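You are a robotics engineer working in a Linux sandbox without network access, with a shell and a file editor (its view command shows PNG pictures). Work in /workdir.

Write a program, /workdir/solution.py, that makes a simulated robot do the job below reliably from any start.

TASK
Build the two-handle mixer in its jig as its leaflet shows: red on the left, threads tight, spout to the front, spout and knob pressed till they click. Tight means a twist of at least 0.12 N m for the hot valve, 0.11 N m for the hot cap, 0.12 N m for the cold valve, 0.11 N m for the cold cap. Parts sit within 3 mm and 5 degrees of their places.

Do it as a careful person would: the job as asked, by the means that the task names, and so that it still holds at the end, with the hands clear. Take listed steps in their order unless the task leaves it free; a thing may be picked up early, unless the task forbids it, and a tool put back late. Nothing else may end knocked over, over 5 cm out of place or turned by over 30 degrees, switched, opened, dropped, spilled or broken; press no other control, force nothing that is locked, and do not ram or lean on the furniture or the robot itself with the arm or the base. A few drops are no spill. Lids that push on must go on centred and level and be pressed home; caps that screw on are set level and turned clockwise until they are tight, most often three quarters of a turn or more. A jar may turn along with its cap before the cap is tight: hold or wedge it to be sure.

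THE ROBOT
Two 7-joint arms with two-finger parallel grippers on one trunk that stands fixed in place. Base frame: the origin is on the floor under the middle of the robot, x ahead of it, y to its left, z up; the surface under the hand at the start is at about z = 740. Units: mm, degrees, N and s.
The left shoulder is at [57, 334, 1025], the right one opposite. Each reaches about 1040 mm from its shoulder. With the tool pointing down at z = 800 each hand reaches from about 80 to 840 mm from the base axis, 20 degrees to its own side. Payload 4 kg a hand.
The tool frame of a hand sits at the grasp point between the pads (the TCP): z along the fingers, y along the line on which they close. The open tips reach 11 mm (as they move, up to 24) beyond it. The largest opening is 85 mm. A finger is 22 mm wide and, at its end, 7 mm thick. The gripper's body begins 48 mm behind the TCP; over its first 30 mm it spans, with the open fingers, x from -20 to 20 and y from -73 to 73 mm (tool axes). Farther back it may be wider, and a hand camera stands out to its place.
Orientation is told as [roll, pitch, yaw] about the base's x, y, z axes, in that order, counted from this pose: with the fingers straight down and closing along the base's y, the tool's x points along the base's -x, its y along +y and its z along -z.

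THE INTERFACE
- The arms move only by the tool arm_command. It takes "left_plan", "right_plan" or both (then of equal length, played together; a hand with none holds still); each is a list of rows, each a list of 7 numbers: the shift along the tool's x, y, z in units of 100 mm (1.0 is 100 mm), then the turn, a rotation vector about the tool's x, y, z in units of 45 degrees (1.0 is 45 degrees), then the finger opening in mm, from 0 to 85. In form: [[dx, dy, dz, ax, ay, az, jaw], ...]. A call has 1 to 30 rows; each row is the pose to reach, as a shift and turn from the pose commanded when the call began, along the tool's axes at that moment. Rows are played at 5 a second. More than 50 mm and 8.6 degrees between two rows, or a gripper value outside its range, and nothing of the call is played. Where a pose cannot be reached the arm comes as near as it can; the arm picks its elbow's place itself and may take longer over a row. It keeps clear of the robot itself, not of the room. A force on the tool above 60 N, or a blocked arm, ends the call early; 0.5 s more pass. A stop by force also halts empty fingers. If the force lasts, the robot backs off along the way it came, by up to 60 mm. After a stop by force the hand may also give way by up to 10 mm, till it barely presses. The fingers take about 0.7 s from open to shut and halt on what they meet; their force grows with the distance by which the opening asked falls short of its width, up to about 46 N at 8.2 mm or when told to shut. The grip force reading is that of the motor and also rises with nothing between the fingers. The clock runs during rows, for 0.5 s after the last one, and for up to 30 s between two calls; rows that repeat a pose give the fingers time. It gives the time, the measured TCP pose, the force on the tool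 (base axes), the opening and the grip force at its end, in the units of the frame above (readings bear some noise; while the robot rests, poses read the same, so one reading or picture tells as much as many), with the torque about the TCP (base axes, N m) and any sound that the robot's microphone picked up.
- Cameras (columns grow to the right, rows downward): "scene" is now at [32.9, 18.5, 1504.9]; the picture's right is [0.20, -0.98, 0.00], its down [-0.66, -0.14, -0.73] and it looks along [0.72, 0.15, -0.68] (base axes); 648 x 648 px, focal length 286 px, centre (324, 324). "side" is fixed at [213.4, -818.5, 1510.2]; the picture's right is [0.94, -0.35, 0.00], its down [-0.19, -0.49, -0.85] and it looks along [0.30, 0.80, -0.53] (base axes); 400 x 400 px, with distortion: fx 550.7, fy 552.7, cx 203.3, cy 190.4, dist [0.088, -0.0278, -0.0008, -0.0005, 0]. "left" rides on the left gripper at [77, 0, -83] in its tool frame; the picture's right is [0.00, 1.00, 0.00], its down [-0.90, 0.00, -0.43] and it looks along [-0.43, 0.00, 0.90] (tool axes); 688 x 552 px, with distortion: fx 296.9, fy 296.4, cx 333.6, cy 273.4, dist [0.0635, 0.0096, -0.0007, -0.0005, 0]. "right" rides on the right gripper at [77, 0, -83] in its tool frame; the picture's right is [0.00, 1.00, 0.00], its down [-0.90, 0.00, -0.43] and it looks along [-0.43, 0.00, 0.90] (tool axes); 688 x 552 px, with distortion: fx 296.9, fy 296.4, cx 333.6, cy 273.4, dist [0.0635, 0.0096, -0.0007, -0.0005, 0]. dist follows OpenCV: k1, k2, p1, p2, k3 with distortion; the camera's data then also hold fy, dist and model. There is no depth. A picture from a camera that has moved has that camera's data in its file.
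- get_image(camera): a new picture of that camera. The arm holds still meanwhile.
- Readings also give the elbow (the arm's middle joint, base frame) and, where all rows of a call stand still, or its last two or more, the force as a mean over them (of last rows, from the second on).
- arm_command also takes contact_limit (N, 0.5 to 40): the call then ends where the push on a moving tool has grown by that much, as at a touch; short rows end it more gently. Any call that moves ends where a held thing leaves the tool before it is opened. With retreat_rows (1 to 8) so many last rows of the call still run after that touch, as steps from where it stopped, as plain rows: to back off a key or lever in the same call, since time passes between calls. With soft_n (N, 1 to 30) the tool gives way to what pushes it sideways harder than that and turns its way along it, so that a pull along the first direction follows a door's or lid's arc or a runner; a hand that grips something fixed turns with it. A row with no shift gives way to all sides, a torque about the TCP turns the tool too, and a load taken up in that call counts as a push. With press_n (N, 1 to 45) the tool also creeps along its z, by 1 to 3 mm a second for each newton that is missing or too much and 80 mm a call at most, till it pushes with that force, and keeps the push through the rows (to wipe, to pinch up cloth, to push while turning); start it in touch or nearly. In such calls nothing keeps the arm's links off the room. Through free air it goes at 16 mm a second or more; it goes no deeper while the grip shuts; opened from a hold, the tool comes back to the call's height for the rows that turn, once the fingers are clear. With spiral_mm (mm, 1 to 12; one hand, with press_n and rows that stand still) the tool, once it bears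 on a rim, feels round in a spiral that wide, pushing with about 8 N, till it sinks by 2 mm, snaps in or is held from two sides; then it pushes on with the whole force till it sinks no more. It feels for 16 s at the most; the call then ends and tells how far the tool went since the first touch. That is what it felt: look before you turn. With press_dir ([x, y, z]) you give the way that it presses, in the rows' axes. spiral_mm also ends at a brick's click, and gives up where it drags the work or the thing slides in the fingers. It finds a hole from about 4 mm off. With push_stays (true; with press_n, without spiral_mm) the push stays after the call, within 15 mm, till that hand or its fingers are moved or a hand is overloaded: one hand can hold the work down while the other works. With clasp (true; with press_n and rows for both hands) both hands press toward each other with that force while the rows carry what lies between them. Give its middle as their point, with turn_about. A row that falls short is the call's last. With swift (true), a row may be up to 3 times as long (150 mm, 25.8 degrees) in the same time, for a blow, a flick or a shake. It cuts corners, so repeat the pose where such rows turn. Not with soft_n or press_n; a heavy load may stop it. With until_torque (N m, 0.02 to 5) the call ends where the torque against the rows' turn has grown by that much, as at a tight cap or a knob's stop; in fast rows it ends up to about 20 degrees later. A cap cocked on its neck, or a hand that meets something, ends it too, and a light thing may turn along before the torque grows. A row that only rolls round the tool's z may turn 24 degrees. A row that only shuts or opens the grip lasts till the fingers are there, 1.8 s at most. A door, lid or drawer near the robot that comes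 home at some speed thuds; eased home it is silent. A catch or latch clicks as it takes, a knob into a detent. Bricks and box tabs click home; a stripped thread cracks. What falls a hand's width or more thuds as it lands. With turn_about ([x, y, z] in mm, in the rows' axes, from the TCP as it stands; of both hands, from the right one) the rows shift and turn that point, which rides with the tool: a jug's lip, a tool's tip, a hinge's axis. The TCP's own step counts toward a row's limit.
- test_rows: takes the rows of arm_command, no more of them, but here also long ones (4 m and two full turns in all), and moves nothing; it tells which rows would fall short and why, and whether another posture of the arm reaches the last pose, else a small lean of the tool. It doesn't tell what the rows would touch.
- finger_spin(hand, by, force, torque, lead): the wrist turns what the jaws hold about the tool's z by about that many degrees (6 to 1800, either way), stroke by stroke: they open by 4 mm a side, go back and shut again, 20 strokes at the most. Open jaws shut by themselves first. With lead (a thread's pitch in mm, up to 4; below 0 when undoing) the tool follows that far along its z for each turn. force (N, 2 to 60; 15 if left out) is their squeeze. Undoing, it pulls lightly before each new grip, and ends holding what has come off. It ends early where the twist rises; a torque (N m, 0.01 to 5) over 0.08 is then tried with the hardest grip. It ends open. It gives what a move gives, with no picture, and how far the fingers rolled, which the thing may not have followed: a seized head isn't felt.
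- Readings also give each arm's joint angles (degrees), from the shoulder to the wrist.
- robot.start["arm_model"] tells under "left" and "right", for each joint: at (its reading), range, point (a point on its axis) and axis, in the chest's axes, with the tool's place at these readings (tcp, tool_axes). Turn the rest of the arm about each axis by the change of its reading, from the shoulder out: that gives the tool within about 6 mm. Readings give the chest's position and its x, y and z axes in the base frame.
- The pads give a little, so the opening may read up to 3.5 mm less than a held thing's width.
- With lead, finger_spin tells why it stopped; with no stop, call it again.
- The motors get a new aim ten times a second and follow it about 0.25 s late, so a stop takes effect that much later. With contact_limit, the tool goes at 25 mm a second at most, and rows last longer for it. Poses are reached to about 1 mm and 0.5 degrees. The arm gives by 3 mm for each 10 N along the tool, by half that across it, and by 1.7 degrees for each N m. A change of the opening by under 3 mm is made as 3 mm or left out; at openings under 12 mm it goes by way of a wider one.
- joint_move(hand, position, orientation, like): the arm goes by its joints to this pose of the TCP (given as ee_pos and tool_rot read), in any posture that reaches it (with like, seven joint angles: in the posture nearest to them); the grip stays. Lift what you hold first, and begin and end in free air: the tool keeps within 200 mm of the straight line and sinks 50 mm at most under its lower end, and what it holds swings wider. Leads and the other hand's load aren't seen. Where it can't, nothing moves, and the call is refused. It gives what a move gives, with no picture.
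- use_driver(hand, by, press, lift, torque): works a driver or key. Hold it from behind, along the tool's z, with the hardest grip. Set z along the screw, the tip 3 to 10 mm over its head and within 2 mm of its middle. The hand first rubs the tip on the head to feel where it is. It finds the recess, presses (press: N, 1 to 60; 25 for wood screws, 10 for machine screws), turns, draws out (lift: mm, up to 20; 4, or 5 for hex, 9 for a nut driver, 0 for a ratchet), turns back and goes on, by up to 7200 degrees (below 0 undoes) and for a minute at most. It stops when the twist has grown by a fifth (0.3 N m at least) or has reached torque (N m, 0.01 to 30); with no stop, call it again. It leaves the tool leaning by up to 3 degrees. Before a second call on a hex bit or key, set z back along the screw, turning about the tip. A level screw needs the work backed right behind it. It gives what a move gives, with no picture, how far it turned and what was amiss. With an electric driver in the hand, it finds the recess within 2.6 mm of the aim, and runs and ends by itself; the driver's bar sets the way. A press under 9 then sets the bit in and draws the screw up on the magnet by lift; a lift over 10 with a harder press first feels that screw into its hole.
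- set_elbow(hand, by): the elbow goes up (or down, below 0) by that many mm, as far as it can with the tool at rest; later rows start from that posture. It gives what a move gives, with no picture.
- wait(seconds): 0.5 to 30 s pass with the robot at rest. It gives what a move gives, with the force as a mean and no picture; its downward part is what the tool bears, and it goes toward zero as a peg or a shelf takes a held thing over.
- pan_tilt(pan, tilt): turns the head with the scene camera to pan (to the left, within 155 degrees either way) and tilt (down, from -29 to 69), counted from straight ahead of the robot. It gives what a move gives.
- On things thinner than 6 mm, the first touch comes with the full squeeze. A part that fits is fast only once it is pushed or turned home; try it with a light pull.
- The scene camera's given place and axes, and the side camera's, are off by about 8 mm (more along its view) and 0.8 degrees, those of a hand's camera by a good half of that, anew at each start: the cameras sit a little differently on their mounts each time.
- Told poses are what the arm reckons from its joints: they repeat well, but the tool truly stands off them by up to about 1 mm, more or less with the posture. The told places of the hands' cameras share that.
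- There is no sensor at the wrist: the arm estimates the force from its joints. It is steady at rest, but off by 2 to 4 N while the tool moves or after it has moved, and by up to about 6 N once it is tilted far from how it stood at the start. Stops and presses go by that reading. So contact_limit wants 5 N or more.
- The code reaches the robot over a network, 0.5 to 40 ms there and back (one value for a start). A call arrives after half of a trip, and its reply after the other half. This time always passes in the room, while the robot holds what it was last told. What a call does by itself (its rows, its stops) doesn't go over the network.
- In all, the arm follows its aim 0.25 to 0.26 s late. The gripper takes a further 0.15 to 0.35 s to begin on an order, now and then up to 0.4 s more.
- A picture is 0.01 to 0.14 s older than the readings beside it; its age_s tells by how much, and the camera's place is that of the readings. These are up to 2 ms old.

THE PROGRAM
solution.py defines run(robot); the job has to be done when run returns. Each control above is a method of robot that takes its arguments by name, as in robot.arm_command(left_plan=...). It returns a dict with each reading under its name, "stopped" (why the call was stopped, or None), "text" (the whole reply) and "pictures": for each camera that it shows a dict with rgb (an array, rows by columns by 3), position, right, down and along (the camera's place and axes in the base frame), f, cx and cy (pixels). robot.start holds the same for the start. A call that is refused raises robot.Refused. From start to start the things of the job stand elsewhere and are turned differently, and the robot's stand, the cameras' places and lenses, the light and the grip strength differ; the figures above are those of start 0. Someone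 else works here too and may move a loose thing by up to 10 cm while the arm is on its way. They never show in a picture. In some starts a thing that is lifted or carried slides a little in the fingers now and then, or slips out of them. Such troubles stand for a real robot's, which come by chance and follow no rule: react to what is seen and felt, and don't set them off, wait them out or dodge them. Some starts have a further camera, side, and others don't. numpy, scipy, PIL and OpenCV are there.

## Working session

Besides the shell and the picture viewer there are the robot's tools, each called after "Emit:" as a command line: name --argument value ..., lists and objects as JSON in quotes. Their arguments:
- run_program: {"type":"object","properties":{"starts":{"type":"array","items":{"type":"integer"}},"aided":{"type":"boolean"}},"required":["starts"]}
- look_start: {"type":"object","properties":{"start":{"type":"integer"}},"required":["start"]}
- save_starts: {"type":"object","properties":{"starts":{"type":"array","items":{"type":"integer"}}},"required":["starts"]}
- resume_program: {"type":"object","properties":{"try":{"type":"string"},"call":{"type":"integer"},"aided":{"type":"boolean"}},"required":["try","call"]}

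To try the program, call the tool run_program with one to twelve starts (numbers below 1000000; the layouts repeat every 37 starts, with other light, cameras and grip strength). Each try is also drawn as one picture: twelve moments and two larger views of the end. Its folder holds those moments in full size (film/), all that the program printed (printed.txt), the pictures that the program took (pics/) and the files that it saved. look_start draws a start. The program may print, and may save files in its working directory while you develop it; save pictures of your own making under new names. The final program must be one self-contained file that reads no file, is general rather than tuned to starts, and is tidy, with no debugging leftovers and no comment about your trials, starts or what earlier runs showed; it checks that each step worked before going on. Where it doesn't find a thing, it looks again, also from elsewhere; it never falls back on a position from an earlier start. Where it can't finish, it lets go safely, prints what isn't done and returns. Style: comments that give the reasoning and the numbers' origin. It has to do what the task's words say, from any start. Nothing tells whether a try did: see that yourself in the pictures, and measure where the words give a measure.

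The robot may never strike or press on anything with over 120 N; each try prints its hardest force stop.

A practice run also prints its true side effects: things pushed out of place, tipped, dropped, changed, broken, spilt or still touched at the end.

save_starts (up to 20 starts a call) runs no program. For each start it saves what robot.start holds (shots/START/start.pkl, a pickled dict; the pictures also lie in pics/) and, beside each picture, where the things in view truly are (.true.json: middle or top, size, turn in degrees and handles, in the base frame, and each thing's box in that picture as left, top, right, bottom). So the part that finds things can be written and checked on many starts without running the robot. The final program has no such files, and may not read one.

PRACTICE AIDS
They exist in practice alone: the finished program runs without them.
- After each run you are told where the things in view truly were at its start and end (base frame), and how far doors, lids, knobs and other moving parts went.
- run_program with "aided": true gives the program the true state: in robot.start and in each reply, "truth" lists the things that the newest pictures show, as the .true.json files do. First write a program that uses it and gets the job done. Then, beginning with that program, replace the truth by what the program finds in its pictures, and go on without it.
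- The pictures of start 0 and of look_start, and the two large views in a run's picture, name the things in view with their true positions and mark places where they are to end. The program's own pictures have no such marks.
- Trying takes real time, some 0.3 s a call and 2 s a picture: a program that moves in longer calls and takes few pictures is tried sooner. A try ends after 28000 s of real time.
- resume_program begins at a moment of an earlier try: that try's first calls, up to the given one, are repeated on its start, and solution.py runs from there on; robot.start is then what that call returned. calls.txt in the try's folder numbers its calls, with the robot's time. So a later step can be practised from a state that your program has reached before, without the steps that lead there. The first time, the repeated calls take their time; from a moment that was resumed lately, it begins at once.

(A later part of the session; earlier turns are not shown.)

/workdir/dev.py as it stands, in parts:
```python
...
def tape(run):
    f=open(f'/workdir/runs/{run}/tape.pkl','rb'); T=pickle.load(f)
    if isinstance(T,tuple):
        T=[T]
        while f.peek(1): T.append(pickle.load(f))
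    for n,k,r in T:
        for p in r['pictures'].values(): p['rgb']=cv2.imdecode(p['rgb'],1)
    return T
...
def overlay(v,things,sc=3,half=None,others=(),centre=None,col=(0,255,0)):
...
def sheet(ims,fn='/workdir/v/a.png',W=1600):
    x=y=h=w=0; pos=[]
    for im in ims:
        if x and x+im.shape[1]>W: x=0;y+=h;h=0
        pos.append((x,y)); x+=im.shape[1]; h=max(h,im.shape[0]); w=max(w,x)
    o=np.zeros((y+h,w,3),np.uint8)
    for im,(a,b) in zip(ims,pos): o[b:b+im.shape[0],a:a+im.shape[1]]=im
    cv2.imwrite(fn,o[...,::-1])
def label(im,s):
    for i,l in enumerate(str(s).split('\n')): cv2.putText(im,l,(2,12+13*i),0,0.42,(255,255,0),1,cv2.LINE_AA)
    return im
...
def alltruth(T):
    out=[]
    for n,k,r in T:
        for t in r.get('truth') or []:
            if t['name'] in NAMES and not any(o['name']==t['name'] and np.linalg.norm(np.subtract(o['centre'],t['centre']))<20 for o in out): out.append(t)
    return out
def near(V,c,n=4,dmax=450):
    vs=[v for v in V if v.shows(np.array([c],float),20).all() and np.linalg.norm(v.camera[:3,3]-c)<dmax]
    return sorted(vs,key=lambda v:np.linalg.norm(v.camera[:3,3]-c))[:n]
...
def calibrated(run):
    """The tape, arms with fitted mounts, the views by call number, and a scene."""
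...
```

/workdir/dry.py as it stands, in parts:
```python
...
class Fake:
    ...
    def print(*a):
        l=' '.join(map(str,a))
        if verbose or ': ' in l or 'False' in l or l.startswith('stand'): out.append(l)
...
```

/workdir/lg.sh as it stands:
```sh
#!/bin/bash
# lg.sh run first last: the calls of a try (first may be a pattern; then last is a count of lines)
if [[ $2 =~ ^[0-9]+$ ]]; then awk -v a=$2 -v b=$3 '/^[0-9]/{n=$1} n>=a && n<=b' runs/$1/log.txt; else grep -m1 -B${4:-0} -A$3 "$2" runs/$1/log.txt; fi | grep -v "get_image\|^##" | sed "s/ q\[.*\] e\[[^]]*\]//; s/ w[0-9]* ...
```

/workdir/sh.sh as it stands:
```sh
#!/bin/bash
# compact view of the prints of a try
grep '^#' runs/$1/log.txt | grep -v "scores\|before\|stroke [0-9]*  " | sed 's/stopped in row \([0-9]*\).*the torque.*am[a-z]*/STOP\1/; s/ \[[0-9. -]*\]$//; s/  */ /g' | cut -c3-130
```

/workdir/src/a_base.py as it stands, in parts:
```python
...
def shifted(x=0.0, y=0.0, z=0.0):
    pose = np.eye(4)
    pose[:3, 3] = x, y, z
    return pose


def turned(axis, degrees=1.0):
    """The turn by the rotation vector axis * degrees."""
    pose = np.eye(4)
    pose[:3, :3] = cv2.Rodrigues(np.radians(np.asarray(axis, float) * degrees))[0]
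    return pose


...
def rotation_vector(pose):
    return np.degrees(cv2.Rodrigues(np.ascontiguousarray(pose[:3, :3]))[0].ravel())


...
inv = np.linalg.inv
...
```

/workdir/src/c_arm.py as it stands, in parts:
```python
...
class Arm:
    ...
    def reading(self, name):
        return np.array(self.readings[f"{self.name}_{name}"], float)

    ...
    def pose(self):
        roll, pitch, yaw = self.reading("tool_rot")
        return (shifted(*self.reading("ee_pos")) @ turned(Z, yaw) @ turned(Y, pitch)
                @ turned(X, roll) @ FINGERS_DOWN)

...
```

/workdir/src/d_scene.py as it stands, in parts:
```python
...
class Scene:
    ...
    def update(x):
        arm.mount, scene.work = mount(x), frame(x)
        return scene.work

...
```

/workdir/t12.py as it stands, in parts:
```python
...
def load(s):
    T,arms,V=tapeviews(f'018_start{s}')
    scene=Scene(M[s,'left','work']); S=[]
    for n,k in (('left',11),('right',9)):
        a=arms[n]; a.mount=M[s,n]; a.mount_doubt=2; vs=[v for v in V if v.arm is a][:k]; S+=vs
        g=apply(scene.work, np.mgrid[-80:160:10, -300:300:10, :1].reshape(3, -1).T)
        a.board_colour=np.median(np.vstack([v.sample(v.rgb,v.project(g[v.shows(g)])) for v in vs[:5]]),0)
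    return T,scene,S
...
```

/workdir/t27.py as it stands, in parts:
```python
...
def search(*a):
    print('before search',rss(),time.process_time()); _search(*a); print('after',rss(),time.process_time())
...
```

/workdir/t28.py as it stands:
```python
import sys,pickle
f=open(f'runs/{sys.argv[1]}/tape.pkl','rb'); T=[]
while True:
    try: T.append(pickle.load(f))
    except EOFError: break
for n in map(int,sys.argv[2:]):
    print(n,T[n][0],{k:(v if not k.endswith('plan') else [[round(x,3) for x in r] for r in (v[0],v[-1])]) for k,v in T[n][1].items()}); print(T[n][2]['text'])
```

```bash
cd /workdir && grep -n -B12 -A6 -m1 "upper arm" runs/021_start9/log.txt | cut -c1-260; grep -c "hardest press" runs/02[01]*/log.txt | grep -v ":0"; cat runs/021_start9/printed.txt | head
```

```text
56-# plan hot valve True left 8.2 [587.    1.9 761.3] 90 lean 10 90
57-53 t161.0 w359 L arm_c13  [571.3,-2.4,820.4] [10.1,-0.2,-122.0] F[-1.3,-0.2,-1.4] T-0.06 g33.9 q[41,47,15,81,-16,44,-79] e[295,131,1312] 
58-54 get_image 'taken'
59-#   before 0.73 [-0. -0.  0.]
60-55 t161.9 w360 L arm_c1  [574.8,-4.6,802.7] [9.8,0.3,-122.1] F[-1.3,-1.1,-0.5] T0.1 g33.9 q[41,49,15,80,-16,43,-79] e[302,124,1300] 
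61-56 t163.2 w361 L arm_c3 {'contact_limit': 8.0} [578.4,-5.7,781.3] [9.8,0.3,-122.1] F[-0.7,0.2,-0.8] T0.01 g33.9 q[41,51,14,80,-17,41,-79] e[312,119,1287] 
62-57 t164.3 w364 L arm_c1  [577.8,-6.3,783.3] [9.9,0.3,-121.6] F[-2.2,1.2,2.2] T-0.06 g23.1 q[41,51,15,80,-17,41,-79] e[310,118,1289] 
63-58 t165.4 w366 L arm_c3  [577.3,-6.0,815.9] [9.7,0.3,-121.6] F[-0.4,-0.1,-1.5] T-0.08 g22.8 q[42,48,16,79,-16,45,-80] e[299,125,1304] 
64-59 t172.6 w378 L arm_c29  [638.7,69.8,851.9] [160.5,90.0,-79.5] F[0.5,-1.0,1.3] T-0.15 g22.8 q[-45,117,-85,103,73,2,45] e[318,605,838] 
65-60 get_image 'taken'
66-#   in hand [55.9 55.9] 0 [-0.1  0.1 -0.4] [-0.   0.1 -0. ]
67-61 t174.4 w382 L arm_c1  [638.2,71.9,848.3] [164.3,90.0,-75.6] F[0.1,-0.9,0.3] T-0.04 g22.8 q[-46,119,-86,103,73,3,46] e[313,604,829] 
68:62 t175.8 w387 L arm_c2 {'contact_limit': 8.0} [638.6,72.6,835.7] [-61.9,89.2,57.7] F[-1.0,-2.7,1.5] T-0.06 g22.5 q[-46,122,-88,101,74,7,49] e[303,596,807] ['the left upper arm leant on something,up to 72 N','hardest press of base,trunk or arm so far: 70 N'
69-63 t176.5 w389 L arm_c1 {'contact_limit': 8.0} [638.1,71.8,833.8] [115.5,89.2,-123.7] F[1.5,0.3,5.5] T-0.05 g22.5 q[-46,121,-86,102,74,4,47] e[305,598,812] ['the left upper arm leant on something,up to 17 N','hardest press of base,trunk or arm so far: 70 N'
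70-#   lower -0.9
71-64 t177.2 w392 L arm_c1  [638.2,71.7,833.9] [105.7,89.2,-133.5] F[-0.8,1.6,2.2] T0.12 g22.5 q[-46,121,-85,102,74,3,46] e[306,599,815] ['hardest press of base,trunk or arm so far: 70 N']
72-65 t178.4 w394 L arm_c1  [637.8,70.4,834.0] [103.9,89.2,-135.6] F[0.5,0.6,1.4] T-0.15 g49.2 q[-46,121,-86,102,74,4,47] e[306,597,811] ['hardest press of base,trunk or arm so far: 70 N']
73-66 t179.7 w396 L arm_c3  [620.9,105.6,838.4] [-62.4,89.3,58.0] F[1.4,-1.3,1.7] T-0.19 g49.2 q[-52,123,-87,105,73,9,49] e[272,618,803] ['the left upper arm leant on something,up to 56 N','hardest press of base,trunk or arm so far: 70 N','stopped in row 3 (le
74-# hot valve: the left arm stopped: stopped in row 3 (left hand): the arm was blocked (upper arm on something outside); the commanded pose is now the measured one
runs/021_start9/log.txt:481
Not done: knob, ring, spout. | cpu 133s 315MB
```

```bash
cd /workdir && cat > t31.py <<'E'
import re,glob,sys
for fn in sorted(glob.glob('runs/%s*/log.txt'%sys.argv[1])):
    plan='';low={}
    for l in open(fn):
        if l.startswith(('# plan','# screw','# stand','# spout')): plan=re.sub(r'\[.*\]','',l[2:].strip())
        m=re.search(r'q\[([^\]]*)\] e\[(-?\d+),(-?\d+),(-?\d+)\]',l)
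        if m and int(m[4])<1080 and int(m[4])<low.get(plan,(9999,))[0]: low[plan]=(int(m[4]),l.split()[0],m[1])
    for k,v in low.items(): print(fn[5:-8],k,v)
E
python t31.py 02; python t31.py 01[5-9]; grep -h "set_elbow\|set_e" runs/*/log.txt | head -3
```

```text
020_start1 plan hot valve True left 5.3  90 lean 22 70 (1073, '83', '-37,84,-66,106,32,-9,55')
020_start25 plan hot valve True left 4.7  90 lean 20 70 (1043, '62', '-46,88,-71,94,7,11,86')
020_start26 plan hot valve True left 6.1  85 lean 11 90 (1078, '62', '-29,83,-37,111,74,-56,20')
021_start11 plan knob True right 7.1  89 lean 9 80 (995, '404', '-30,95,-79,99,11,0,86')
021_start20 plan hot valve True left 5.9  91 lean 15 80 (943, '62', '-39,102,-79,95,40,2,63')
021_start20 plan hot cap False left 7.5  179 lean 69 20 (1025, '305', '-49,91,-55,122,22,-41,69')
021_start25 plan hot valve True left 4.6  89 lean 19 70 (1039, '63', '-46,89,-72,94,8,12,86')
021_start3 plan hot valve True left 5.6  90 lean 20 70 (1050, '65', '-50,87,-73,109,68,2,26')
021_start32 plan hot valve True left 7.0  84 lean 12 90 (826, '62', '-41,119,-90,92,35,9,84')
021_start5 plan hot valve True left 5.1  90 lean 20 70 (1050, '62', '-41,87,-71,96,22,5,69')
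021_start6 plan hot valve True right 5.9  90 lean 14 80 (983, '61', '102,95,73,104,35,9,-135')
021_start9 plan hot valve True left 8.2  90 lean 10 90 (796, '68', '-59,124,-86,108,67,13,56')
```

```bash
cd /workdir && ./lg.sh 021_start6 "steps farther" 42 16 | cut -c1-160; ./lg.sh 021_start25 "steps farther" 2 10| cut -c1-160
```

```text
# measure hot valve 5.5 0.68 off [-0. -0.1] yaw 15.8 [602.9 -50.7]
# screw hot valve right 240 0
70 R c30 [593.7,5.5,905.3] [6.2,-10.8,-41.6] F[-0.6,0.3,-1.1] T0.14 g34.1 
71 R c6 [603.4,0.5,892.1] [0.2,0.2,-14.4] F[0.2,0.2,1.0] T-0.07 g34.1 
73 R c1 [603.7,-0.4,874.4] [0.2,0.2,-14.4] F[-0.4,0.7,-0.2] T-0.05 g34.1 
74 R c3 feel [603.0,-1.3,851.7] [0.2,0.2,-14.5] F[-0.3,1.7,1.4] T0.13 g34.1 
75 R c1 [602.7,-0.9,851.6] [-0.2,0.1,-14.5] F[0.2,1.3,-1.1] T0.09 g22.1 
76 R c30 tq [599.2,4.1,851.6] [0.2,-0.3,114.1] F[-5.8,2.0,2.3] T0.02 g22.1 
77 R c1 tq [599.9,4.2,852.0] [0.5,-0.4,105.9] F[-10.7,6.1,2.0] T-0.05 g22.1 
# stroke 240 22.1 22.1
78 R c1 [599.4,4.2,851.6] [0.1,-0.3,105.8] F[-1.2,-0.7,-0.2] T-0.02 g33.1 
79 R c30 [610.7,-8.4,849.9] [-0.2,-1.0,-14.6] F[1.6,5.1,-1.3] T-0.1 g33.1 
80 R c1 [612.7,-4.4,850.6] [0.5,-1.1,-14.5] F[4.1,8.6,-0.6] T-0.23 g22.1 
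81 R c30 tq [596.0,9.4,849.6] [0.2,-0.7,114.5] F[-4.0,17.9,0.2] T0.14 g22.1 
# hot valve: a call was refused: row 1 steps farther than a row can; nothing moved
82 R c1 [596.1,8.4,849.8] [0.2,-0.7,114.6] F[0.1,0.8,-0.4] T0.03 g36.5 
83 R c4 [600.8,-5.2,889.1] [0.7,0.5,113.2] F[0.3,0.8,-2.0] T-0.19 g36.5 
# screw hot valve right 240 0
84 R c30 [603.1,0.6,904.3] [0.0,-0.1,-21.8] F[0.0,1.2,-0.4] T0.0 g33.1 
85 R c2 [603.2,-0.2,890.2] [0.1,-0.1,-14.2] F[-0.7,0.8,0.9] T0.03 g33.1 
87 R c1 [604.9,-0.1,872.2] [0.0,-0.1,-14.2] F[-1.1,0.2,-0.7] T0.05 g33.1 
88 R c3 feel [604.3,-0.5,851.1] [0.0,-0.1,-14.3] F[0.9,1.4,1.7] T0.12 g33.1 
89 R c1 [603.6,-1.2,850.8] [-0.2,0.0,-14.2] F[-1.5,-1.3,2.3] T0.02 g22.1 
90 R c30 tq [599.3,4.2,851.0] [0.4,-0.4,114.1] F[-7.4,0.0,3.2] T-0.07 g22.1 
91 R c1 tq [600.3,3.9,851.0] [0.6,-0.5,106.2] F[-14.6,2.5,5.2] T0.0 g22.1 
# stroke 480 22.1 22.1
92 R c1 [599.4,4.3,850.6] [0.2,-0.4,106.3] F[0.0,0.2,-1.1] T0.06 g33.1 
93 R c30 [614.9,-8.9,848.5] [-0.2,-1.0,-14.8] F[0.1,1.5,-0.5] T-0.13 g33.1 
94 R c1 [615.7,-5.5,848.5] [0.2,-1.1,-15.0] F[3.6,4.6,-1.0] T-0.15 g18.0 
# hot valve: the hot valve isn't between the fingers
95 R c1 [615.2,-5.4,848.5] [0.3,-1.2,-15.1] F[0.2,-0.7,0.3] T-0.04 g32.4 
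96 R c5 [613.2,-8.1,888.4] [-0.1,-1.3,-15.0] F[-0.7,0.2,-2.4] T-0.13 g32.4 
# screw hot valve right 240 0
97 R c1 [604.8,-0.9,889.0] [-0.1,0.1,-14.2] F[0.1,0.6,-0.8] T-0.03 g32.4 
99 R c1 [604.0,-0.5,871.9] [0.0,0.1,-14.3] F[0.0,0.9,-0.9] T0.11 g32.4 
100 R c3 feel [603.4,-0.9,849.5] [-0.1,0.1,-14.2] F[-0.7,1.4,-0.1] T0.07 g32.4 
101 R c1 [603.3,-1.4,849.5] [-0.2,0.1,-14.2] F[-2.1,-0.6,0.5] T0.05 g25.2 
102 R c30 tq [599.4,4.1,849.6] [0.3,-0.4,114.2] F[-7.7,1.7,2.6] T0.1 g25.2 
103 R c1 tq [599.7,4.3,849.6] [0.1,-0.3,106.2] F[-9.5,5.6,4.7] T0.08 g25.2 
# stroke 719 25.2 25.2
104 R c1 [599.5,4.4,849.5] [0.0,-0.3,106.2] F[1.1,1.0,1.0] T0.06 g33.6 
105 R c30 [611.6,-7.9,848.3] [0.0,-0.9,-14.6] F[-1.6,3.6,2.3] T-0.07 g33.6 
106 R c1 [612.8,-3.6,848.9] [0.6,-0.8,-14.9] F[4.1,8.8,-1.0] T-0.12 g22.3 
107 R c30 tq [597.4,7.7,847.8] [0.2,-0.8,114.8] F[-4.0,16.7,0.7] T0.09 g22.1 
# hot valve: a call was refused: row 1 steps farther than a row can; nothing moved
108 R c1 [597.0,7.8,847.4] [0.1,-0.8,114.9] F[-1.2,0.4,0.6] T0.07 g36.5 
109 R c5 [602.7,-5.3,887.5] [0.7,0.7,113.6] F[-0.1,1.5,-1.7] T-0.04 g36.5 
# screw hot valve right 240 0
110 R c30 [603.3,-0.5,916.3] [0.1,0.3,-22.0] F[0.8,0.4,-0.1] T-0.02 g33.1 
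111 R c2 [602.9,-0.2,888.1] [0.2,0.1,-14.4] F[-0.6,1.4,-0.8] T0.02 g33.1 
113 R c1 [604.0,-0.8,869.8] [0.1,0.1,-13.9] F[-0.5,0.1,-0.4] T-0.02 g33.1 
114 R c3 feel [604.8,0.2,848.1] [0.1,0.0,-13.9] F[0.2,0.3,0.7] T0.01 g33.1 
115 R c1 [604.9,-1.4,848.5] [-0.2,0.1,-14.0] F[0.0,-3.0,0.4] T-0.04 g22.3 
116 R c30 tq [599.7,4.7,848.3] [0.5,-0.4,114.0] F[-7.3,2.5,1.5] T-0.12 g22.1 
# stroke 1374 22.1 22.1
186 L c2 tq [698.8,52.1,847.8] [0.0,4.8,123.9] F[-9.4,16.1,-7.8] T-0.1 g22.1 
# stroke 1389 22.1 22.1
187 L c2 tq [700.3,52.1,847.7] [-0.1,4.5,109.0] F[-6.7,18.1,-7.0] T-0.09 g22.1 
# stroke 1404 22.1 22.1
188 L c2 tq [701.0,52.0,847.8] [-0.3,4.9,94.1] F[-4.0,18.3,-7.8] T-0.02 g22.1 
# stroke 1419 22.1 22.1
189 L c2 tq [701.8,51.5,847.5] [-0.2,4.8,79.3] F[1.8,21.2,-7.6] T-0.14 g22.1 
# stroke 1434 22.1 22.1
190 L c1 [701.3,30.3,868.2] [-2.1,6.5,78.1] F[2.4,1.4,-0.3] T-0.12 g33.3 
# cold valve: a call was refused: row 1 steps farther than a row can; nothing moved
191 L c1 [701.6,31.0,868.9] [-2.1,6.5,78.1] F[1.1,0.6,-0.8] T-0.22 g47.3 
192 L c5 [700.9,36.0,908.9] [-2.1,6.5,78.1] F[1.3,-1.3,-1.1] T-0.16 g47.3 
```

```bash
cd /workdir && python t28.py 021_start6 75 76 77 79 | grep -v "^left\|^chest\|^head\|elbow" | cut -c1-250
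```

```text
75 arm_command {'right_plan': [[0.0, -0.0, -0.0, 0.0, 0.0, 0.0, 17.0], [0.0, -0.0, -0.0, 0.0, 0.0, 0.0, 17.0]]}
time_s: 208.7
right_ee_pos: [602.7, -0.9, 851.6]
right_tool_rot: [-0.2, 0.1, -14.5]
right_ft_force: [0.2, 1.3, -1.1]
right_mean force: [0.22, 0.74, -0.33]
right_torque: [-0.37, -0.03, 0.09]
right_finger_gap: 22.1
right_grip_force: 20.4
right_joint angles: [18.0, 58.7, -34.6, 55.2, 30.3, 73.9, 118.5]
right joints allow a turn about the tool's z of: [330.0, -60.0]
76 arm_command {'right_plan': [[-0.0, 0.003, -0.001, -0.0, -0.001, 0.169, 17.0], [-0.0, 0.003, 0.009, 0.001, -0.001, -2.842, 17.0]], 'until_torque': 0.35}
time_s: 215.2
right_ee_pos: [599.2, 4.1, 851.6]
right_tool_rot: [0.2, -0.3, 114.1]
right_ft_force: [-5.8, 2.0, 2.3]
right_torque: [-0.03, 0.0, 0.02]
right_finger_gap: 22.1
right_grip_force: 20.0
right_joint angles: [37.9, 54.3, 15.6, 57.0, -13.8, 70.4, -89.9]
right joints allow a turn about the tool's z of: [100.0, -300.0]
77 arm_command {'right_plan': [[0.057, -0.017, 0.007, 0.005, 0.006, 0.184, 17.0], [0.057, -0.017, 0.007, 0.005, 0.006, 0.184, 17.0]], 'until_torque': 0.35}
time_s: 216.0
right_ee_pos: [599.9, 4.2, 852.0]
right_tool_rot: [0.5, -0.4, 105.9]
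right_ft_force: [-10.7, 6.1, 2.0]
right_torque: [0.05, 0.01, -0.05]
right_finger_gap: 22.1
right_grip_force: 20.7
right_joint angles: [38.5, 54.7, 17.3, 56.3, -15.4, 71.2, -97.2]
right joints allow a turn about the tool's z of: [90.0, -300.0]
79 arm_command {'right_plan': [[0.053, -0.019, 0.01, 0.008, 0.009, -0.178, 33.4], [0.053, -0.019, 0.01, 0.014, -0.004, 2.668, 33.4]]}
time_s: 224.5
right_ee_pos: [610.7, -8.4, 849.9]
right_tool_rot: [-0.2, -1.0, -14.6]
right_ft_force: [1.6, 5.1, -1.3]
right_torque: [-0.21, -0.08, -0.1]
right_finger_gap: 33.1
right_grip_force: 0.0
right_joint angles: [17.7, 58.4, -33.5, 55.8, 30.5, 72.7, 118.9]
right joints allow a turn about the tool's z of: [330.0, -60.0]
```

```bash
cd /workdir && cat > t32.py <<'E'
import re,glob,sys,numpy as np
for fn in sorted(glob.glob('runs/%s*/log.txt'%sys.argv[1])):
    cur=None;out=[]
    for l in open(fn):
        if l.startswith('# screw'): cur=[l[8:].strip(),[],[]]; out.append(cur)
        elif l.startswith('# plan'): cur=None
        elif cur is not None and l[0].isdigit():
            m=re.search(r'\[([-\d.]+),([-\d.]+),([-\d.]+)\] \[.*F\[([-\d.]+),([-\d.]+)',l)
            if m and (cur[1] or 'until' in l): cur[1].append([float(m[i]) for i in (1,2,3)]); cur[2].append(np.hypot(float(m[4]),float(m[5])))
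    s=[]
    for name,P,F in out:
        if len(P)>2:
            P=np.array(P); P=P[abs(P[:,2]-P[0,2])<8]; s.append(f"{name.split()[2][0]}{name.split()[3]}/{name.split()[4]}: {np.ptp(P[:,:2],axis=0).max():.1f} F{max(F):.0f}")
    print(fn[5:-8],' | '.join(s))
E
python t32.py 02
```

```text
020_start0 l300/0: 1.3 F4 | l300/0: 2.3 F6 | l300/0: 1.4 F5 | l290/0: 1.4 F7
020_start1 l240/0: 2.5 F5 | r300/0: 1.7 F4 | l300/0: 2.8 F5 | r300/0: 2.0 F5
020_start11 
020_start13 l240/0: 2.4 F4 | l120/15: 12.9 F6 | l250/0: 1.7 F4 | l130/20: 14.3 F5
020_start20 
020_start25 l240/0: 3.0 F6 | l120/5: 5.0 F6
020_start26 l240/0: 2.1 F5 | r300/0: 1.5 F4 | l300/0: 1.9 F5 | r300/0: 107.3 F5
020_start3 
020_start32 
020_start5 
020_start6 
020_start7 l300/0: 1.1 F5 | l180/0: 1.6 F3 | l300/0: 1.5 F6 | l210/0: 1.5 F4
021_start11 l240/0: 207.1 F5 | r300/0: 1.9 F5 | l290/0: 2.0 F3 | r300/0: 1.1 F5
021_start14 l120/5: 4.3 F4 | r120/5: 3.5 F3 | l140/10: 7.8 F4 | r150/10: 8.5 F3
021_start20 l120/5: 4.1 F5 | r120/5: 3.6 F5 | l140/10: 7.5 F4 | r150/10: 7.5 F5
021_start25 l240/0: 3.6 F7 | l120/5: 13.7 F21 | l120/5: 6.5 F6
021_start3 l240/0: 1.2 F4 | r240/0: 1.3 F5 | l290/0: 1.9 F3 | r260/0: 107.6 F6
021_start32 l120/5: 4.6 F6 | r120/5: 3.7 F5 | l140/10: 7.9 F5 | r150/10: 7.8 F4
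021_start5 l240/0: 2.0 F6 | l120/10: 298.4 F6 | l240/0: 1.2 F3 | r140/20: 13.6 F3
021_start6 r240/0: 17.8 F18 | r240/0: 16.4 F15 | r240/0: 15.8 F17 | r240/0: 18.1 F15 | r240/0: 20.2 F21 | r240/0: 14.2 F27 | r300/0: 283.5 F4 | l300/0: 1.2 F3 | r290/0: 1.1 F4
021_start9 l300/0: 2.3 F4 | r300/0: 316.1 F4 | l300/0: 1.6 F4 | r300/0: 108.1 F3
```

```bash
cd /workdir && awk '/^[0-9]/{n=$1} n>=56 && n<=70' runs/021_start6/log.txt | grep -v get_image | cut -c1-250 | sed 's/ w[0-9]* / /'; grep -n "^# screw\|^# hot valve\|^# plan\|^# measure hot v" runs/021_start6/log.txt | head -22; ./lg.sh 021_start25 "screw cold valve" 24
```

```text
56 t162.1 R arm_c1  [516.1,-87.3,779.2] [10.9,-9.9,-132.7] F[-0.7,0.6,-1.0] T0.2 g24.7 q[53,53,32,84,-14,55,26] e[269,-63,1275] 
57 t163.2 R arm_c3  [516.8,-86.1,814.9] [10.9,-9.9,-132.6] F[-1.9,0.5,-2.2] T0.04 g24.7 q[54,50,34,83,-14,59,27] e[257,-70,1291] 
58 t169.5 R arm_c21  [581.7,3.7,858.2] [-0.1,79.8,169.8] F[-3.1,0.8,-2.1] T0.15 g24.7 q[102,92,74,106,36,7,-134] e[-19,83,1002] 
#   in hand [48.5 48.6] 0 [ 0.7  0.1 -1.6] [-0.  -1.1  0. ]
60 t170.4 R arm_c1  [583.5,4.7,854.3] [1.7,80.9,171.4] F[-1.4,1.9,-3.5] T-0.09 g24.7 q[102,94,74,105,36,8,-135] e[-18,82,990] 
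61 t171.6 R arm_c2 {'contact_limit': 8.0} [583.1,4.9,848.9] [0.9,81.2,170.6] F[-2.8,2.4,-2.0] T-0.2 g24.7 q[102,95,73,104,35,9,-135] e[-19,81,983] ['stopped in row 2 (right hand): the force on the tool changed by as much as was asked; the comman
62 t172.7 R arm_c2 {'contact_limit': 8.0} [583.3,4.7,848.4] [0.1,81.3,169.5] F[-3.1,1.9,-3.3] T-0.12 g22.3 q[102,95,73,104,34,10,-135] e[-18,82,985] ['stopped in row 2 (right hand): the force on the tool changed by as much as was asked; the comm
#   lower 7.0
63 t190.2 R arm_c6 {'press_n': 12,'spiral_mm': 4} [581.2,6.9,841.6] [-0.4,83.5,166.2] F[-2.0,-13.3,4.9] T-0.1 g22.1 q[101,93,68,100,42,19,-142] e[-8,84,997] ['the right tool went since the first touch: [-0.6,1.6,-0.6]']
64 t190.9 R arm_c1  [581.2,7.0,841.6] [-0.2,83.5,166.4] F[-1.8,-14.7,-2.9] T-0.1 g22.1 q[101,93,68,100,42,19,-142] e[-8,84,997] 
65 t191.6 R arm_c1 {'contact_limit': 8.0} [581.2,7.0,841.6] [-0.2,83.5,166.3] F[-2.5,-14.7,3.5] T-0.1 g22.1 q[101,93,68,100,42,19,-142] e[-8,84,997] 
#   spiral 0.2 [-1.9  2.3  0.2]
66 t192.3 R arm_c1  [581.3,7.0,841.6] [0.0,83.4,166.4] F[-4.6,-16.2,-2.3] T-0.16 g22.1 q[100,93,68,99,42,19,-142] e[-8,85,998] 
67 t194.1 R arm_c1  [581.3,6.9,841.6] [-0.6,83.5,165.8] F[-2.3,-0.1,-2.6] T0.16 g49.9 q[101,93,68,100,41,19,-141] e[-8,85,998] 
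68 t196.1 R arm_c3  [539.9,30.7,845.3] [0.8,83.0,168.9] F[-0.9,2.6,-2.3] T-0.35 g49.9 q[103,85,58,101,57,29,-153] e[-23,81,1056] 
# measure hot valve 5.5 0.68 off [-0.  -0.1] yaw 15.8 [602.9 -50.7]
# screw hot valve right 240 0
70 t203.4 R arm_c30  [593.7,5.5,905.3] [6.2,-10.8,-41.6] F[-0.6,0.3,-1.1] T0.14 g34.1 q[24,47,-26,67,32,64,85] e[342,-211,1314] 
55:# plan hot valve True right 5.9 [522.2 -85.2 760.8] 90 lean 14 80
78:# measure hot valve 5.5 0.68 off [-0.  -0.1] yaw 15.8 [602.9 -50.7]
79:# screw hot valve right 240 0
93:# hot valve: a call was refused: row 1 steps farther than a row can; nothing moved
96:# screw hot valve right 240 0
109:# hot valve: the hot valve isn't between the fingers
112:# screw hot valve right 240 0
125:# hot valve: a call was refused: row 1 steps farther than a row can; nothing moved
128:# screw hot valve right 240 0
141:# hot valve: the hot valve isn't between the fingers
144:# screw hot valve right 240 0
173:# hot valve: the hot valve isn't between the fingers
176:# screw hot valve right 240 0
256:# measure hot valve -1.1 0.52 off [0.  0.1] yaw 13.6 [601.4 -50.4]
261:# plan cold valve True right 2.8 [ 536.  -190.4  784. ] 0 lean 0 0
280:# screw cold valve right 300 0
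321:# plan hot shroud True left 1.7 [504.8 181.  770.3] 0 lean 0 0
345:# plan cold shroud True right 1.5 [ 535.3 -265.3  769. ] 0 lean 0 0
369:# plan hot handle True left 3.0 [616.8 135.6 760.4] 3 lean 3 0
393:# plan cold handle True right 2.6 [ 608.2 -250.3  759.7] 2 lean 2 0
417:# plan hot cap True left 2.9 [577.2 299.6 753.3] 36 lean 26 10
438:# screw hot cap left 300 0
# screw cold valve left 120 5
118 L c8 [694.7,46.5,893.9] [-0.3,4.8,-160.8] F[0.6,0.3,0.1] T-0.02 g33.9 
120 L c1 [696.5,46.6,877.2] [-0.2,4.9,-160.9] F[2.2,0.5,1.2] T-0.24 g33.9 
121 L c3 feel [698.0,47.1,854.5] [-0.3,4.8,-160.9] F[1.6,1.1,0.8] T-0.04 g33.9 
122 L c1 [697.8,47.6,854.4] [-0.4,4.8,-160.9] F[0.8,-0.1,1.3] T0.0 g22.1 
123 L c16 tq [700.1,50.8,853.8] [-0.2,4.9,78.7] F[1.8,2.3,0.0] T-0.1 g22.1 
# stroke 120 22.1 22.1
124 L c1 [699.3,49.5,854.3] [-0.1,5.0,78.8] F[1.0,0.4,-1.1] T-0.11 g33.3 
125 L c16 [697.1,47.1,854.7] [0.2,5.0,-161.1] F[-1.4,0.0,0.8] T-0.2 g33.3 
126 L c1 [696.9,47.6,854.8] [0.1,5.0,-161.1] F[-2.9,0.7,1.2] T-0.08 g22.1 
127 L c16 tq [700.7,51.5,854.3] [0.0,4.9,79.2] F[1.1,4.2,2.9] T0.08 g22.1 
# stroke 240 22.1 22.1
128 L c1 [700.0,50.2,853.6] [0.1,5.0,79.0] F[0.6,-0.3,0.5] T-0.18 g33.3 
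129 L c15 [697.2,47.1,853.4] [-0.1,5.1,-160.8] F[-0.7,0.7,0.5] T-0.21 g33.3 
130 L c1 [696.9,47.5,853.3] [-0.2,5.0,-160.8] F[-1.5,1.7,1.4] T-0.18 g22.1 
131 L c16 tq [700.9,52.1,852.8] [0.0,5.0,79.1] F[2.9,1.8,0.0] T-0.09 g22.1 
# stroke 360 22.1 22.1
132 L c1 [699.8,50.0,853.0] [0.0,5.0,79.1] F[1.4,1.1,0.1] T-0.08 g33.3 
133 L c15 [696.5,45.5,854.1] [0.0,5.0,-161.0] F[-0.3,0.5,0.0] T-0.15 g33.3 
134 L c1 [696.2,47.3,854.1] [-0.2,4.8,-161.3] F[-2.5,2.8,2.1] T-0.17 g22.1 
135 L c16 tq [701.0,52.9,853.5] [-0.1,4.9,79.2] F[3.5,4.5,-0.1] T-0.1 g22.1 
# stroke 480 22.1 22.1
136 L c1 [701.0,53.0,853.5] [-0.1,4.9,79.2] F[1.7,0.6,-0.8] T-0.13 g33.3 
137 L c15 [695.3,42.8,852.4] [0.0,4.6,-161.3] F[-0.5,1.9,1.4] T-0.01 g33.6 
```

```bash
cd /workdir && cat > t33.py <<'E'
import sys,pickle,glob
for f in sorted(glob.glob('/workdir/src/[a-c]_*.py')): exec(compile(open(f).read(),f,'exec'))
np.set_printoptions(precision=1,suppress=True,linewidth=170,legacy='1.25')
run,h,a,b=sys.argv[1],sys.argv[2],int(sys.argv[3]),int(sys.argv[4])
f=open(f'runs/{run}/tape.pkl','rb'); n=0; C=None
while n<=b:
    name,kw,r=pickle.load(f)
    if n==0: R=dict(r); arm=Arm(None,R,h)
    R.update(r)
    if n>=a and h+'_plan' in kw:
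        row=np.array(kw[h+'_plan'][-1])
        if C is None or r['stopped']: C=arm.pose
        else: C=C@shifted(*row[:3]*100)@turned(row[3:6]*45)
        o=inv(C)@arm.pose
        print(n,len(kw[h+'_plan']),[k for k in kw if 'plan' not in k],'row',row[:3]*100,round(row[5]*45),'jaw',round(row[6]),'| o',o[:3,3],rotation_vector(o),'F',arm.pose[:3,:3].T@arm.reading('ft_force'),'S' if r['stopped'] else '')
    n+=1
E
python t33.py 021_start6 right 71 96; python t33.py 021_start25 left 118 142
```

```text
71 6 [] row [-7.5  1.1 15.3] -27 jaw 33 | o [-0.  0.  0.] [0. 0. 0.] F [-0.1  0.2 -1. ] 
73 1 [] row [-0.2 -0.7 18.1] 0 jaw 33 | o [-0.4 -0.1 -0.4] [-0.1  0.   0.1] F [0.6 0.6 0.2] 
74 3 ['contact_limit'] row [ 0.1 -0.1 22.1] 0 jaw 33 | o [-0.1 -1.2  0.2] [-0.1  0.1  0.2] F [ 0.7  1.6 -1.4] 
75 1 [] row [ 0. -0. -0.] 0 jaw 17 | o [ 0.3 -0.9  0.3] [0.3 0.  0.2] F [0.1 1.3 1.1] 
76 30 ['until_torque'] row [-0.   0.3  0.9] -128 jaw 17 | o [-5.2  2.2 -0.5] [-0.2 -0.2 -0.5] F [-4.2  4.5 -2.3] 
77 1 ['until_torque'] row [ 5.7 -1.7  0.7] 8 jaw 17 | o [-10.1   4.7  -1.7] [-0.8 -0.6 -0.6] F [-8.8  8.6 -1.9] 
78 1 [] row [0. 0. 0.] 0 jaw 33 | o [-10.3   5.2  -1.3] [-0.4 -0.5 -0.5] F [0.3 1.3 0.2] 
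79 30 [] row [ 5.3 -1.9  1. ] 120 jaw 33 | o [-0.1  0.6 -0.5] [ 0.1 -0.2 -0.1] F [-0.2  5.3  1.3] 
80 1 [] row [ 0. -0.  0.] 0 jaw 17 | o [-1.1  5.  -1.2] [-0.6 -0.3 -0.2] F [-1.8  9.3  0.7] 
81 30 ['until_torque'] row [10.3  1.5  0.5] -128 jaw 17 | o [-15.   -1.2  -1. ] [ 0.4 -1.  -1.2] F [-17.9  -3.8   0. ] 
82 1 [] row [-0.  0.  0.] 0 jaw 36 | o [-14.1  -0.9  -1.2] [ 0.4 -1.  -1.3] F [-0.7 -0.4  0.4] 
83 4 [] row [  0.  -0. -40.] 0 jaw 36 | o [ 0.5  0.5 -0.4] [-0.1  0.2  0.1] F [-0.6 -0.6  2. ] 
84 30 [] row [ -3.3  -3.7 -15.1] 135 jaw 33 | o [ 0.4  0.4 -0.6] [ 0.2 -0.1  0. ] F [0.4 1.1 0.4] 
85 2 [] row [-0.1 -0.1 13.3] -8 jaw 33 | o [ 0.1 -0.2  0.3] [ 0.1 -0.1  0.1] F [ 0.9  0.6 -0.9] 
87 1 [] row [-1.3  0.4 17.8] 0 jaw 33 | o [-0.2 -0.1  0.4] [ 0.2 -0.2  0.2] F [ 1.1 -0.1  0.7] 
88 3 ['contact_limit'] row [ 0.1 -0.1 21.8] 0 jaw 33 | o [ 0.1 -0.7 -0.3] [ 0.2 -0.2  0.3] F [-0.5  1.6 -1.7] 
89 1 [] row [-0. -0.  0.] 0 jaw 17 | o [ 0.7 -1.5  0. ] [ 0.4 -0.1  0.2] F [ 1.1 -1.6 -2.3] 
90 30 ['until_torque'] row [-0.2  0.3  1. ] -128 jaw 17 | o [-5.7  3.5 -1.2] [-0.5 -0.2 -0.4] F [-3.   6.8 -3.1] 
91 1 ['until_torque'] row [ 6.2 -2.9  1.1] 8 jaw 17 | o [-10.4   7.2  -2.3] [-1.1 -0.6 -0.7] F [-6.5 13.4 -5. ] 
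92 1 [] row [0. 0. 0.] 0 jaw 33 | o [-11.    8.   -1.9] [-0.7 -0.5 -0.8] F [-0.2 -0.1  1.1] 
93 30 [] row [ 5.4 -3.1  1. ] 120 jaw 33 | o [-0.6 -0.2 -0.7] [ 0.2  0.1 -0.1] F [0.3 1.5 0.5] 
94 1 [] row [-0.  0.  0.] 0 jaw 17 | o [-0.5  3.2 -0.7] [-0.2  0.   0.1] F [-2.3  5.4  1.1] 
95 1 [] row [-0.  0. -0.] 0 jaw 32 | o [ 0.   3.2 -0.7] [-0.3 -0.1  0.2] F [-0.4 -0.6 -0.3] 
96 5 [] row [  0.   0. -40.] 0 jaw 32 | o [ 0.5  0.1 -0.6] [ 0.1 -0.2  0.1] F [0.8 0.  2.4] 
118 8 [] row [1.9 5.6 0. ] -59 jaw 33 | o [ 0. -0.  0.] [0. 0. 0.] F [ 0.7 -0.1 -0. ] 
120 1 [] row [ 0.3  0.5 17.8] 0 jaw 33 | o [ 0.   0.1 -1.1] [-0.   0.1  0.1] F [ 2.3  0.2 -1. ] 
121 3 ['contact_limit'] row [-0.1 -0.1 22.1] 0 jaw 33 | o [-0.2  0.3 -0.4] [ 0.1 -0.1  0.1] F [ 1.9 -0.5 -0.6] 
122 1 [] row [ 0. -0.  0.] 0 jaw 17 | o [-0.2 -0.2 -0.3] [ 0.2 -0.1  0.1] F [ 0.8  0.3 -1.2] 
123 16 ['until_torque'] row [ 2.5 -1.7  0.6] 120 jaw 17 | o [-0.9  0.1 -0.1] [ 0.2 -0.1  0.5] F [-2.6 -1.3 -0.2] 
124 1 [] row [-0.  0.  0.] 0 jaw 33 | o [ 0.5  0.6 -0.5] [ 0.1 -0.   0.4] F [-0.7 -0.9  1. ] 
125 16 [] row [2.7 1.5 0.1] -120 jaw 33 | o [-0.9  0.1 -0.9] [-0.3  0.1  0.4] F [-1.2 -0.5 -0.9] 
126 1 [] row [-0.  0.  0.] 0 jaw 17 | o [-0.9 -0.5 -1. ] [-0.2  0.1  0.4] F [-2.4 -1.6 -1.4] 
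127 16 ['until_torque'] row [ 2.9 -1.5  1. ] 119 jaw 17 | o [-1.6 -0.2 -1.3] [ 0.1 -0.1  0.1] F [-4.1 -0.3 -3.3] 
128 1 [] row [0. 0. 0.] 0 jaw 33 | o [-0.2  0.3 -0.5] [0.  0.  0.3] F [ 0.2 -0.6 -0.5] 
129 15 [] row [3.1 1.8 0.3] -120 jaw 33 | o [-0.7 -0.2 -0.3] [0.  0.2 0.1] F [-0.4 -0.9 -0.5] 
130 1 [] row [-0. -0.  0.] 0 jaw 17 | o [-0.8 -0.6 -0.3] [0.1 0.1 0.1] F [-0.7 -2.1 -1.5] 
131 16 ['until_torque'] row [ 2.9 -1.6  0.6] 120 jaw 17 | o [-2.6 -0.3 -0.2] [ 0.1 -0.1  0.1] F [-2.3 -2.5 -0.2] 
132 1 [] row [-0.  0.  0.] 0 jaw 33 | o [-0.3  0.4 -0.2] [ 0.1 -0.1  0.1] F [-1.3 -1.2 -0.2] 
133 15 [] row [ 4.5  2.2 -0.1] -119 jaw 33 | o [-0.5 -0.1 -0.9] [-0.   0.1  0.1] F [-0.1 -0.6 -0. ] 
134 1 [] row [ 0. -0.  0.] 0 jaw 17 | o [-0.2 -1.9 -0.9] [ 0.2 -0.1  0.4] F [-1.3 -3.5 -2.2] 
135 16 ['until_torque'] row [ 3.2 -1.8  1.1] 119 jaw 17 | o [-4.6 -0.5 -1.5] [ 0.1 -0.2 -0.1] F [-5.1 -2.6 -0.3] 
136 1 [] row [0. 0. 0.] 0 jaw 33 | o [-4.7 -0.4 -1.5] [ 0.1 -0.2 -0.1] F [-1.  -1.6  0.7] 
137 15 [] row [5.8 2.4 1.2] -119 jaw 33 | o [-0.9 -0.1 -0.8] [ 0.1 -0.2  0.2] F [ 0.2 -2.  -1.4] 
138 1 [] row [0. 0. 0.] 0 jaw 17 | o [-0.3 -3.9 -1.1] [ 0.4 -0.   0.2] F [-0.7 -6.  -1.7] 
139 16 ['until_torque'] row [ 5.7 -1.5  1. ] 119 jaw 17 | o [-7.6  1.2 -1.8] [-0.3 -0.6 -0.3] F [-10.7   3.3  -2.4] 
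140 1 [] row [-0.  0.  0.] 0 jaw 33 | o [-7.6  1.3 -1.8] [-0.3 -0.6 -0.3] F [-1.  -0.7 -0.1] 
141 15 [] row [7.1 2.6 0.6] -119 jaw 33 | o [ 0.1 -1.  -1.1] [ 0.2 -0.1 -0. ] F [ 0.7 -3.1 -0.9] 
142 1 [] row [0. 0. 0.] 0 jaw 17 | o [ 0.  -7.1 -1.7] [ 0.8 -0.1 -0.3] F [ -2.4 -11.6  -4.3] 
```

```bash
cd /workdir && cat dry.py | cut -c1-220; ./sh.sh 021_start25 | tail -22
```

```text
"""Dry run of the job's logic with an ideal robot and no vision."""
exec(open('dev.py').read())
from scipy.spatial.transform import Rotation as Rot
import traceback
T0=tape('020_start0')[0][2] if not glob.glob('v/start0.pkl') else pickle.load(open('v/start0.pkl','rb'))
T0=dict(T0,pictures={}); pickle.dump(T0,open('v/start0.pkl','wb'))
class Fake:
    class Refused(Exception): pass
    def __init__(s):
        s.start=dict(T0); r=dict(T0); s.pose={n:Arm(None,r,n).pose for n in('left','right')}; s.width=0; s.rows=0; s.tq=0; s.calls=0
    def arm_command(s,left_plan=None,right_plan=None,**o):
        h='left' if left_plan else 'right'; rows=np.array(left_plan or right_plan); s.rows+=len(rows); s.calls+=1
        assert len(rows)<=30
        P=[np.eye(4)]+[shifted(*r[:3]*100)@turned(r[3:6]*45) for r in rows]
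        for a,b in zip(P,P[1:]):
            assert np.linalg.norm(a[:3,3]-b[:3,3])<50 and np.linalg.norm(rotation_vector(inv(a)@b))<8.6,'row too long'
        p=s.pose[h]=s.pose[h]@P[-1]
        if 'until_torque' in o: s.tq+=abs(sum(rotation_vector(inv(a)@b)[2] for a,b in zip(P,P[1:])))
        gap=max(rows[-1,6],s.width)+2*('until_torque' in o and s.tq>1080)
        if rows[-1,6]>s.width: s.width=0
        return {f'{h}_ee_pos':p[:3,3],f'{h}_tool_rot':Rot.from_matrix((p@FINGERS_DOWN)[:3,:3]).as_euler('xyz',degrees=True),f'{h}_finger_gap':gap,
                f'{h}_joint angles':[0]*6+[-(1 if h=='left' else -1)*s.job.arms[h=='right'].roll(p)],'stopped':None,'text':'heard: snap' if 'press_n' in o else ''}
Arm.look=lambda s:None
track=lambda *a:None
refine=lambda t,*a,**k:t
agreement=lambda *a:1
relocate=lambda part,scene,views:part
Job.sight_load=lambda s,arm,view:s.load
def on_seat(s,step,views,heights):
    p=s.seated(step)
    if step.kind=='knob' and s.tips.get(len(s.done),0)<2 and 'knob' in s.fast:
        s.tips[len(s.done)]=2; p=p.at(s.scene.work@turned_about(ROD_PIVOT,unit(np.r_[np.random.randn(2),0]),2.5)@shifted(step.x,step.y,step.home))
    return p,0,1
Job.on_seat=on_seat
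_g=Job.grasp
def grasp(s,arm,grip,name,jaw=0): arm.robot.width=grip.narrow; _g(arm,grip,name,jaw)
Job.grasp=grasp
_s=Job.screw
def screw(s,step): s.arms[0].robot.tq=0; _s(s,step)
Job.screw=screw
_sd=Job.set_down
def set_down(s,arm,tool,grip):
    part=s.load; _sd(s,arm,tool,grip); s.scene.loose.append(part.at(tool@part.pose))
Job.set_down=set_down
_p=print
def dry(work,loose,verbose=False):
    global print
    R=Fake(); job=R.job=Job(R); job.tips={}; job.scene=Scene(work); job.scene.loose=list(loose); out=[]
    def print(*a):
        l=' '.join(map(str,a))
        if verbose or ': ' in l or 'False' in l or l.startswith('stand'): out.append(l)
    t0=time.time()
    try:
        for a in job.arms: a.move(job.parking(a))
        for st in STEPS: job.install(st)
        job.inspect(); job.park()
    except Exception as e: out.append(traceback.format_exc()[-700:] if not isinstance(e,Trouble) else str(e))
    print=_p
    return f'{len(job.done)} done, {R.calls} calls {R.rows} rows {time.time()-t0:.0f}s | '+' | '.join(out)
def layout(s):
    tr=alltruth([(0,0,{'truth':json.load(open(f))['things']}) for f in glob.glob(f'shots/{s}/pics/*.true.json')])
    board=[t for f in glob.glob(f'shots/{s}/pics/*.true.json') for t in json.load(open(f))['things'] if t['name']=='tap board'][0]
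    work=shifted(board['centre'][0]-40,board['centre'][1],750); scene=Scene(work); loose=[]
    for t in tr:
        k=NAMES[t['name']]; sh=SHAPES[k]
        if k=='spout': p=work@shifted(*SPOUT_STAND)@turned(Z,90)@turned(Y,3)
        else:
            p=shifted(*t['centre'])@turned(Z,t['yaw'])@turned(Y,t['tilt'])@shifted(*-sh.centre)
            if t['tilt']>4 and k!='rod':
                P=[shifted(*t['centre'])@turned(Z,t['yaw']+a)@turned(Y,t['tilt'])@shifted(*-sh.centre) for a in (range(0,360,15) if t['tilt']<60 else (0,))]
                p=max(P,key=lambda p:(apply(p,sh.cloud)[:,2]-scene.floor(apply(p,sh.cloud))).min())
            c=apply(p,sh.cloud); p=raised(p,max(-(c[:,2]-scene.floor(c)).min(),0))
        loose.append(Thing(k,p))
    want=[st.kind for st in STEPS]
    for t in loose: want.remove(t.kind)
    for i,k in enumerate(want): loose.append(Thing(k,work@shifted(60,-60*i-230,0) if k not in STANDS else work@shifted(*STANDS[k][1])))
    return work,loose
if __name__=='__main__':
    for s in map(int,sys.argv[1].split(',')): _p(s,dry(*layout(s),len(sys.argv)>2),flush=True)
cold valve: a call was refused: row 1 steps farther than a row can; nothing moved
screw cold valve left 120 5
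measure cold valve -0.7 0.5 off [-0. -0.1] yaw 50.1
plan hot shroud True left 1.6 [564.4 337.6 764.7] 19 lean 20 5
in hand [47.3 47.3] 0 [0.1 0.1 1. ]
lower 0.8
measure hot shroud 0.1 0.48 off [-0.1 -0.1] yaw -0.6
plan cold shroud True left 2.2 [ 635.2 -116.3 770.9] 0 lean 10 10
in hand [57.5 57.5] 0 [ 0.1 0.1 -1. ]
lower 0.8
measure cold shroud -0.1 0.58 off [-0. -0.1] yaw 0.2
hot handle: the hands can't get at the hot handle
hot handle: the hands can't get at the hot handle
hot handle: the hands can't get at the hot handle
hot handle: the hands can't get at the hot handle
hot handle: the hands can't get at the hot handle
hot handle: the hands can't get at the hot handle
hot handle: the hands can't get at the hot handle
hot handle: the hands can't get at the hot handle
Traceback (most recent call last):
Stopped: gave up on the hot handle.
Not done: hot handle, cold handle, hot cap, cold cap, rod, knob, ring, spout.
```

```bash
cd /workdir && cat > t34.py <<'E'
from dev import *
T,arms,V,scene=calibrated('021_start25')
print([(t['name'],t['centre'],t['tilt'],t['yaw']) for t in alltruth(T[:55])])
print(scene.work[:3,3])
c=np.array([755,290,760.])
vs=near(list(V.values()),c,3)
sheet([label(overlay(v,[],sc=500,half=130,centre=c),v.n) for v in vs])
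E
python t34.py; ./sh.sh 020_start25 | grep -i "handle"
```

```text
[('bell shroud', [565.0, 339.0, 765.0], 20, 82.0), ('cross handle', [755.0, 290.0, 760.0], 0, 141.0), ('bell shroud', [635.0, -115.0, 769.0], 0, -90.0), ('cross handle', [731.0, -92.0, 760.0], 0, -127.0), ('spout ring', [731.0, 450.0, 755.0], 20, 91.0), ('waste rod', [830.0, -50.0, 797.0], 0, -90.0), ('hot valve', [594.0, 222.0, 761.0], 90, 99.0), ('hot cap', [567.0, 461.0, 747.0], 0, -2.0), ('cold valve', [635.0, -40.0, 784.0], 0, -90.0), ('cold cap', [635.0, -190.0, 757.0], 0, -90.0), ('swan spout', [840.0, 286.0, 834.0], 3, -180.0), ('rod knob', [745.0, -175.0, 757.0], 90, 139.0)]
[699.41 100.06 750.  ]
plan hot handle True left 3.5 [753.7 289.7 760.4] 0 lean 15 15
insert hot handle 9.3
insert hot handle 7.8
hot handle: the hot handle won't go in
plan hot handle True left 3.6 [569.1 11. 757. ] 27 lean 27 0
insert hot handle 0.3
measure hot handle 1.4 0.14 tilt 0.0 yaw 0.6
hot handle: the hot handle isn't on its seat
plan hot handle False right 2.6 [729.6 -93.3 761.8] 2 lean 2 0
hot handle: the hot handle isn't where it was
plan hot handle True left 4.3 [ 696.1 -121.9 759.9] 0 lean 15 15
insert hot handle 5.1
insert hot handle 4.0
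hot handle: the hot handle won't go in
```

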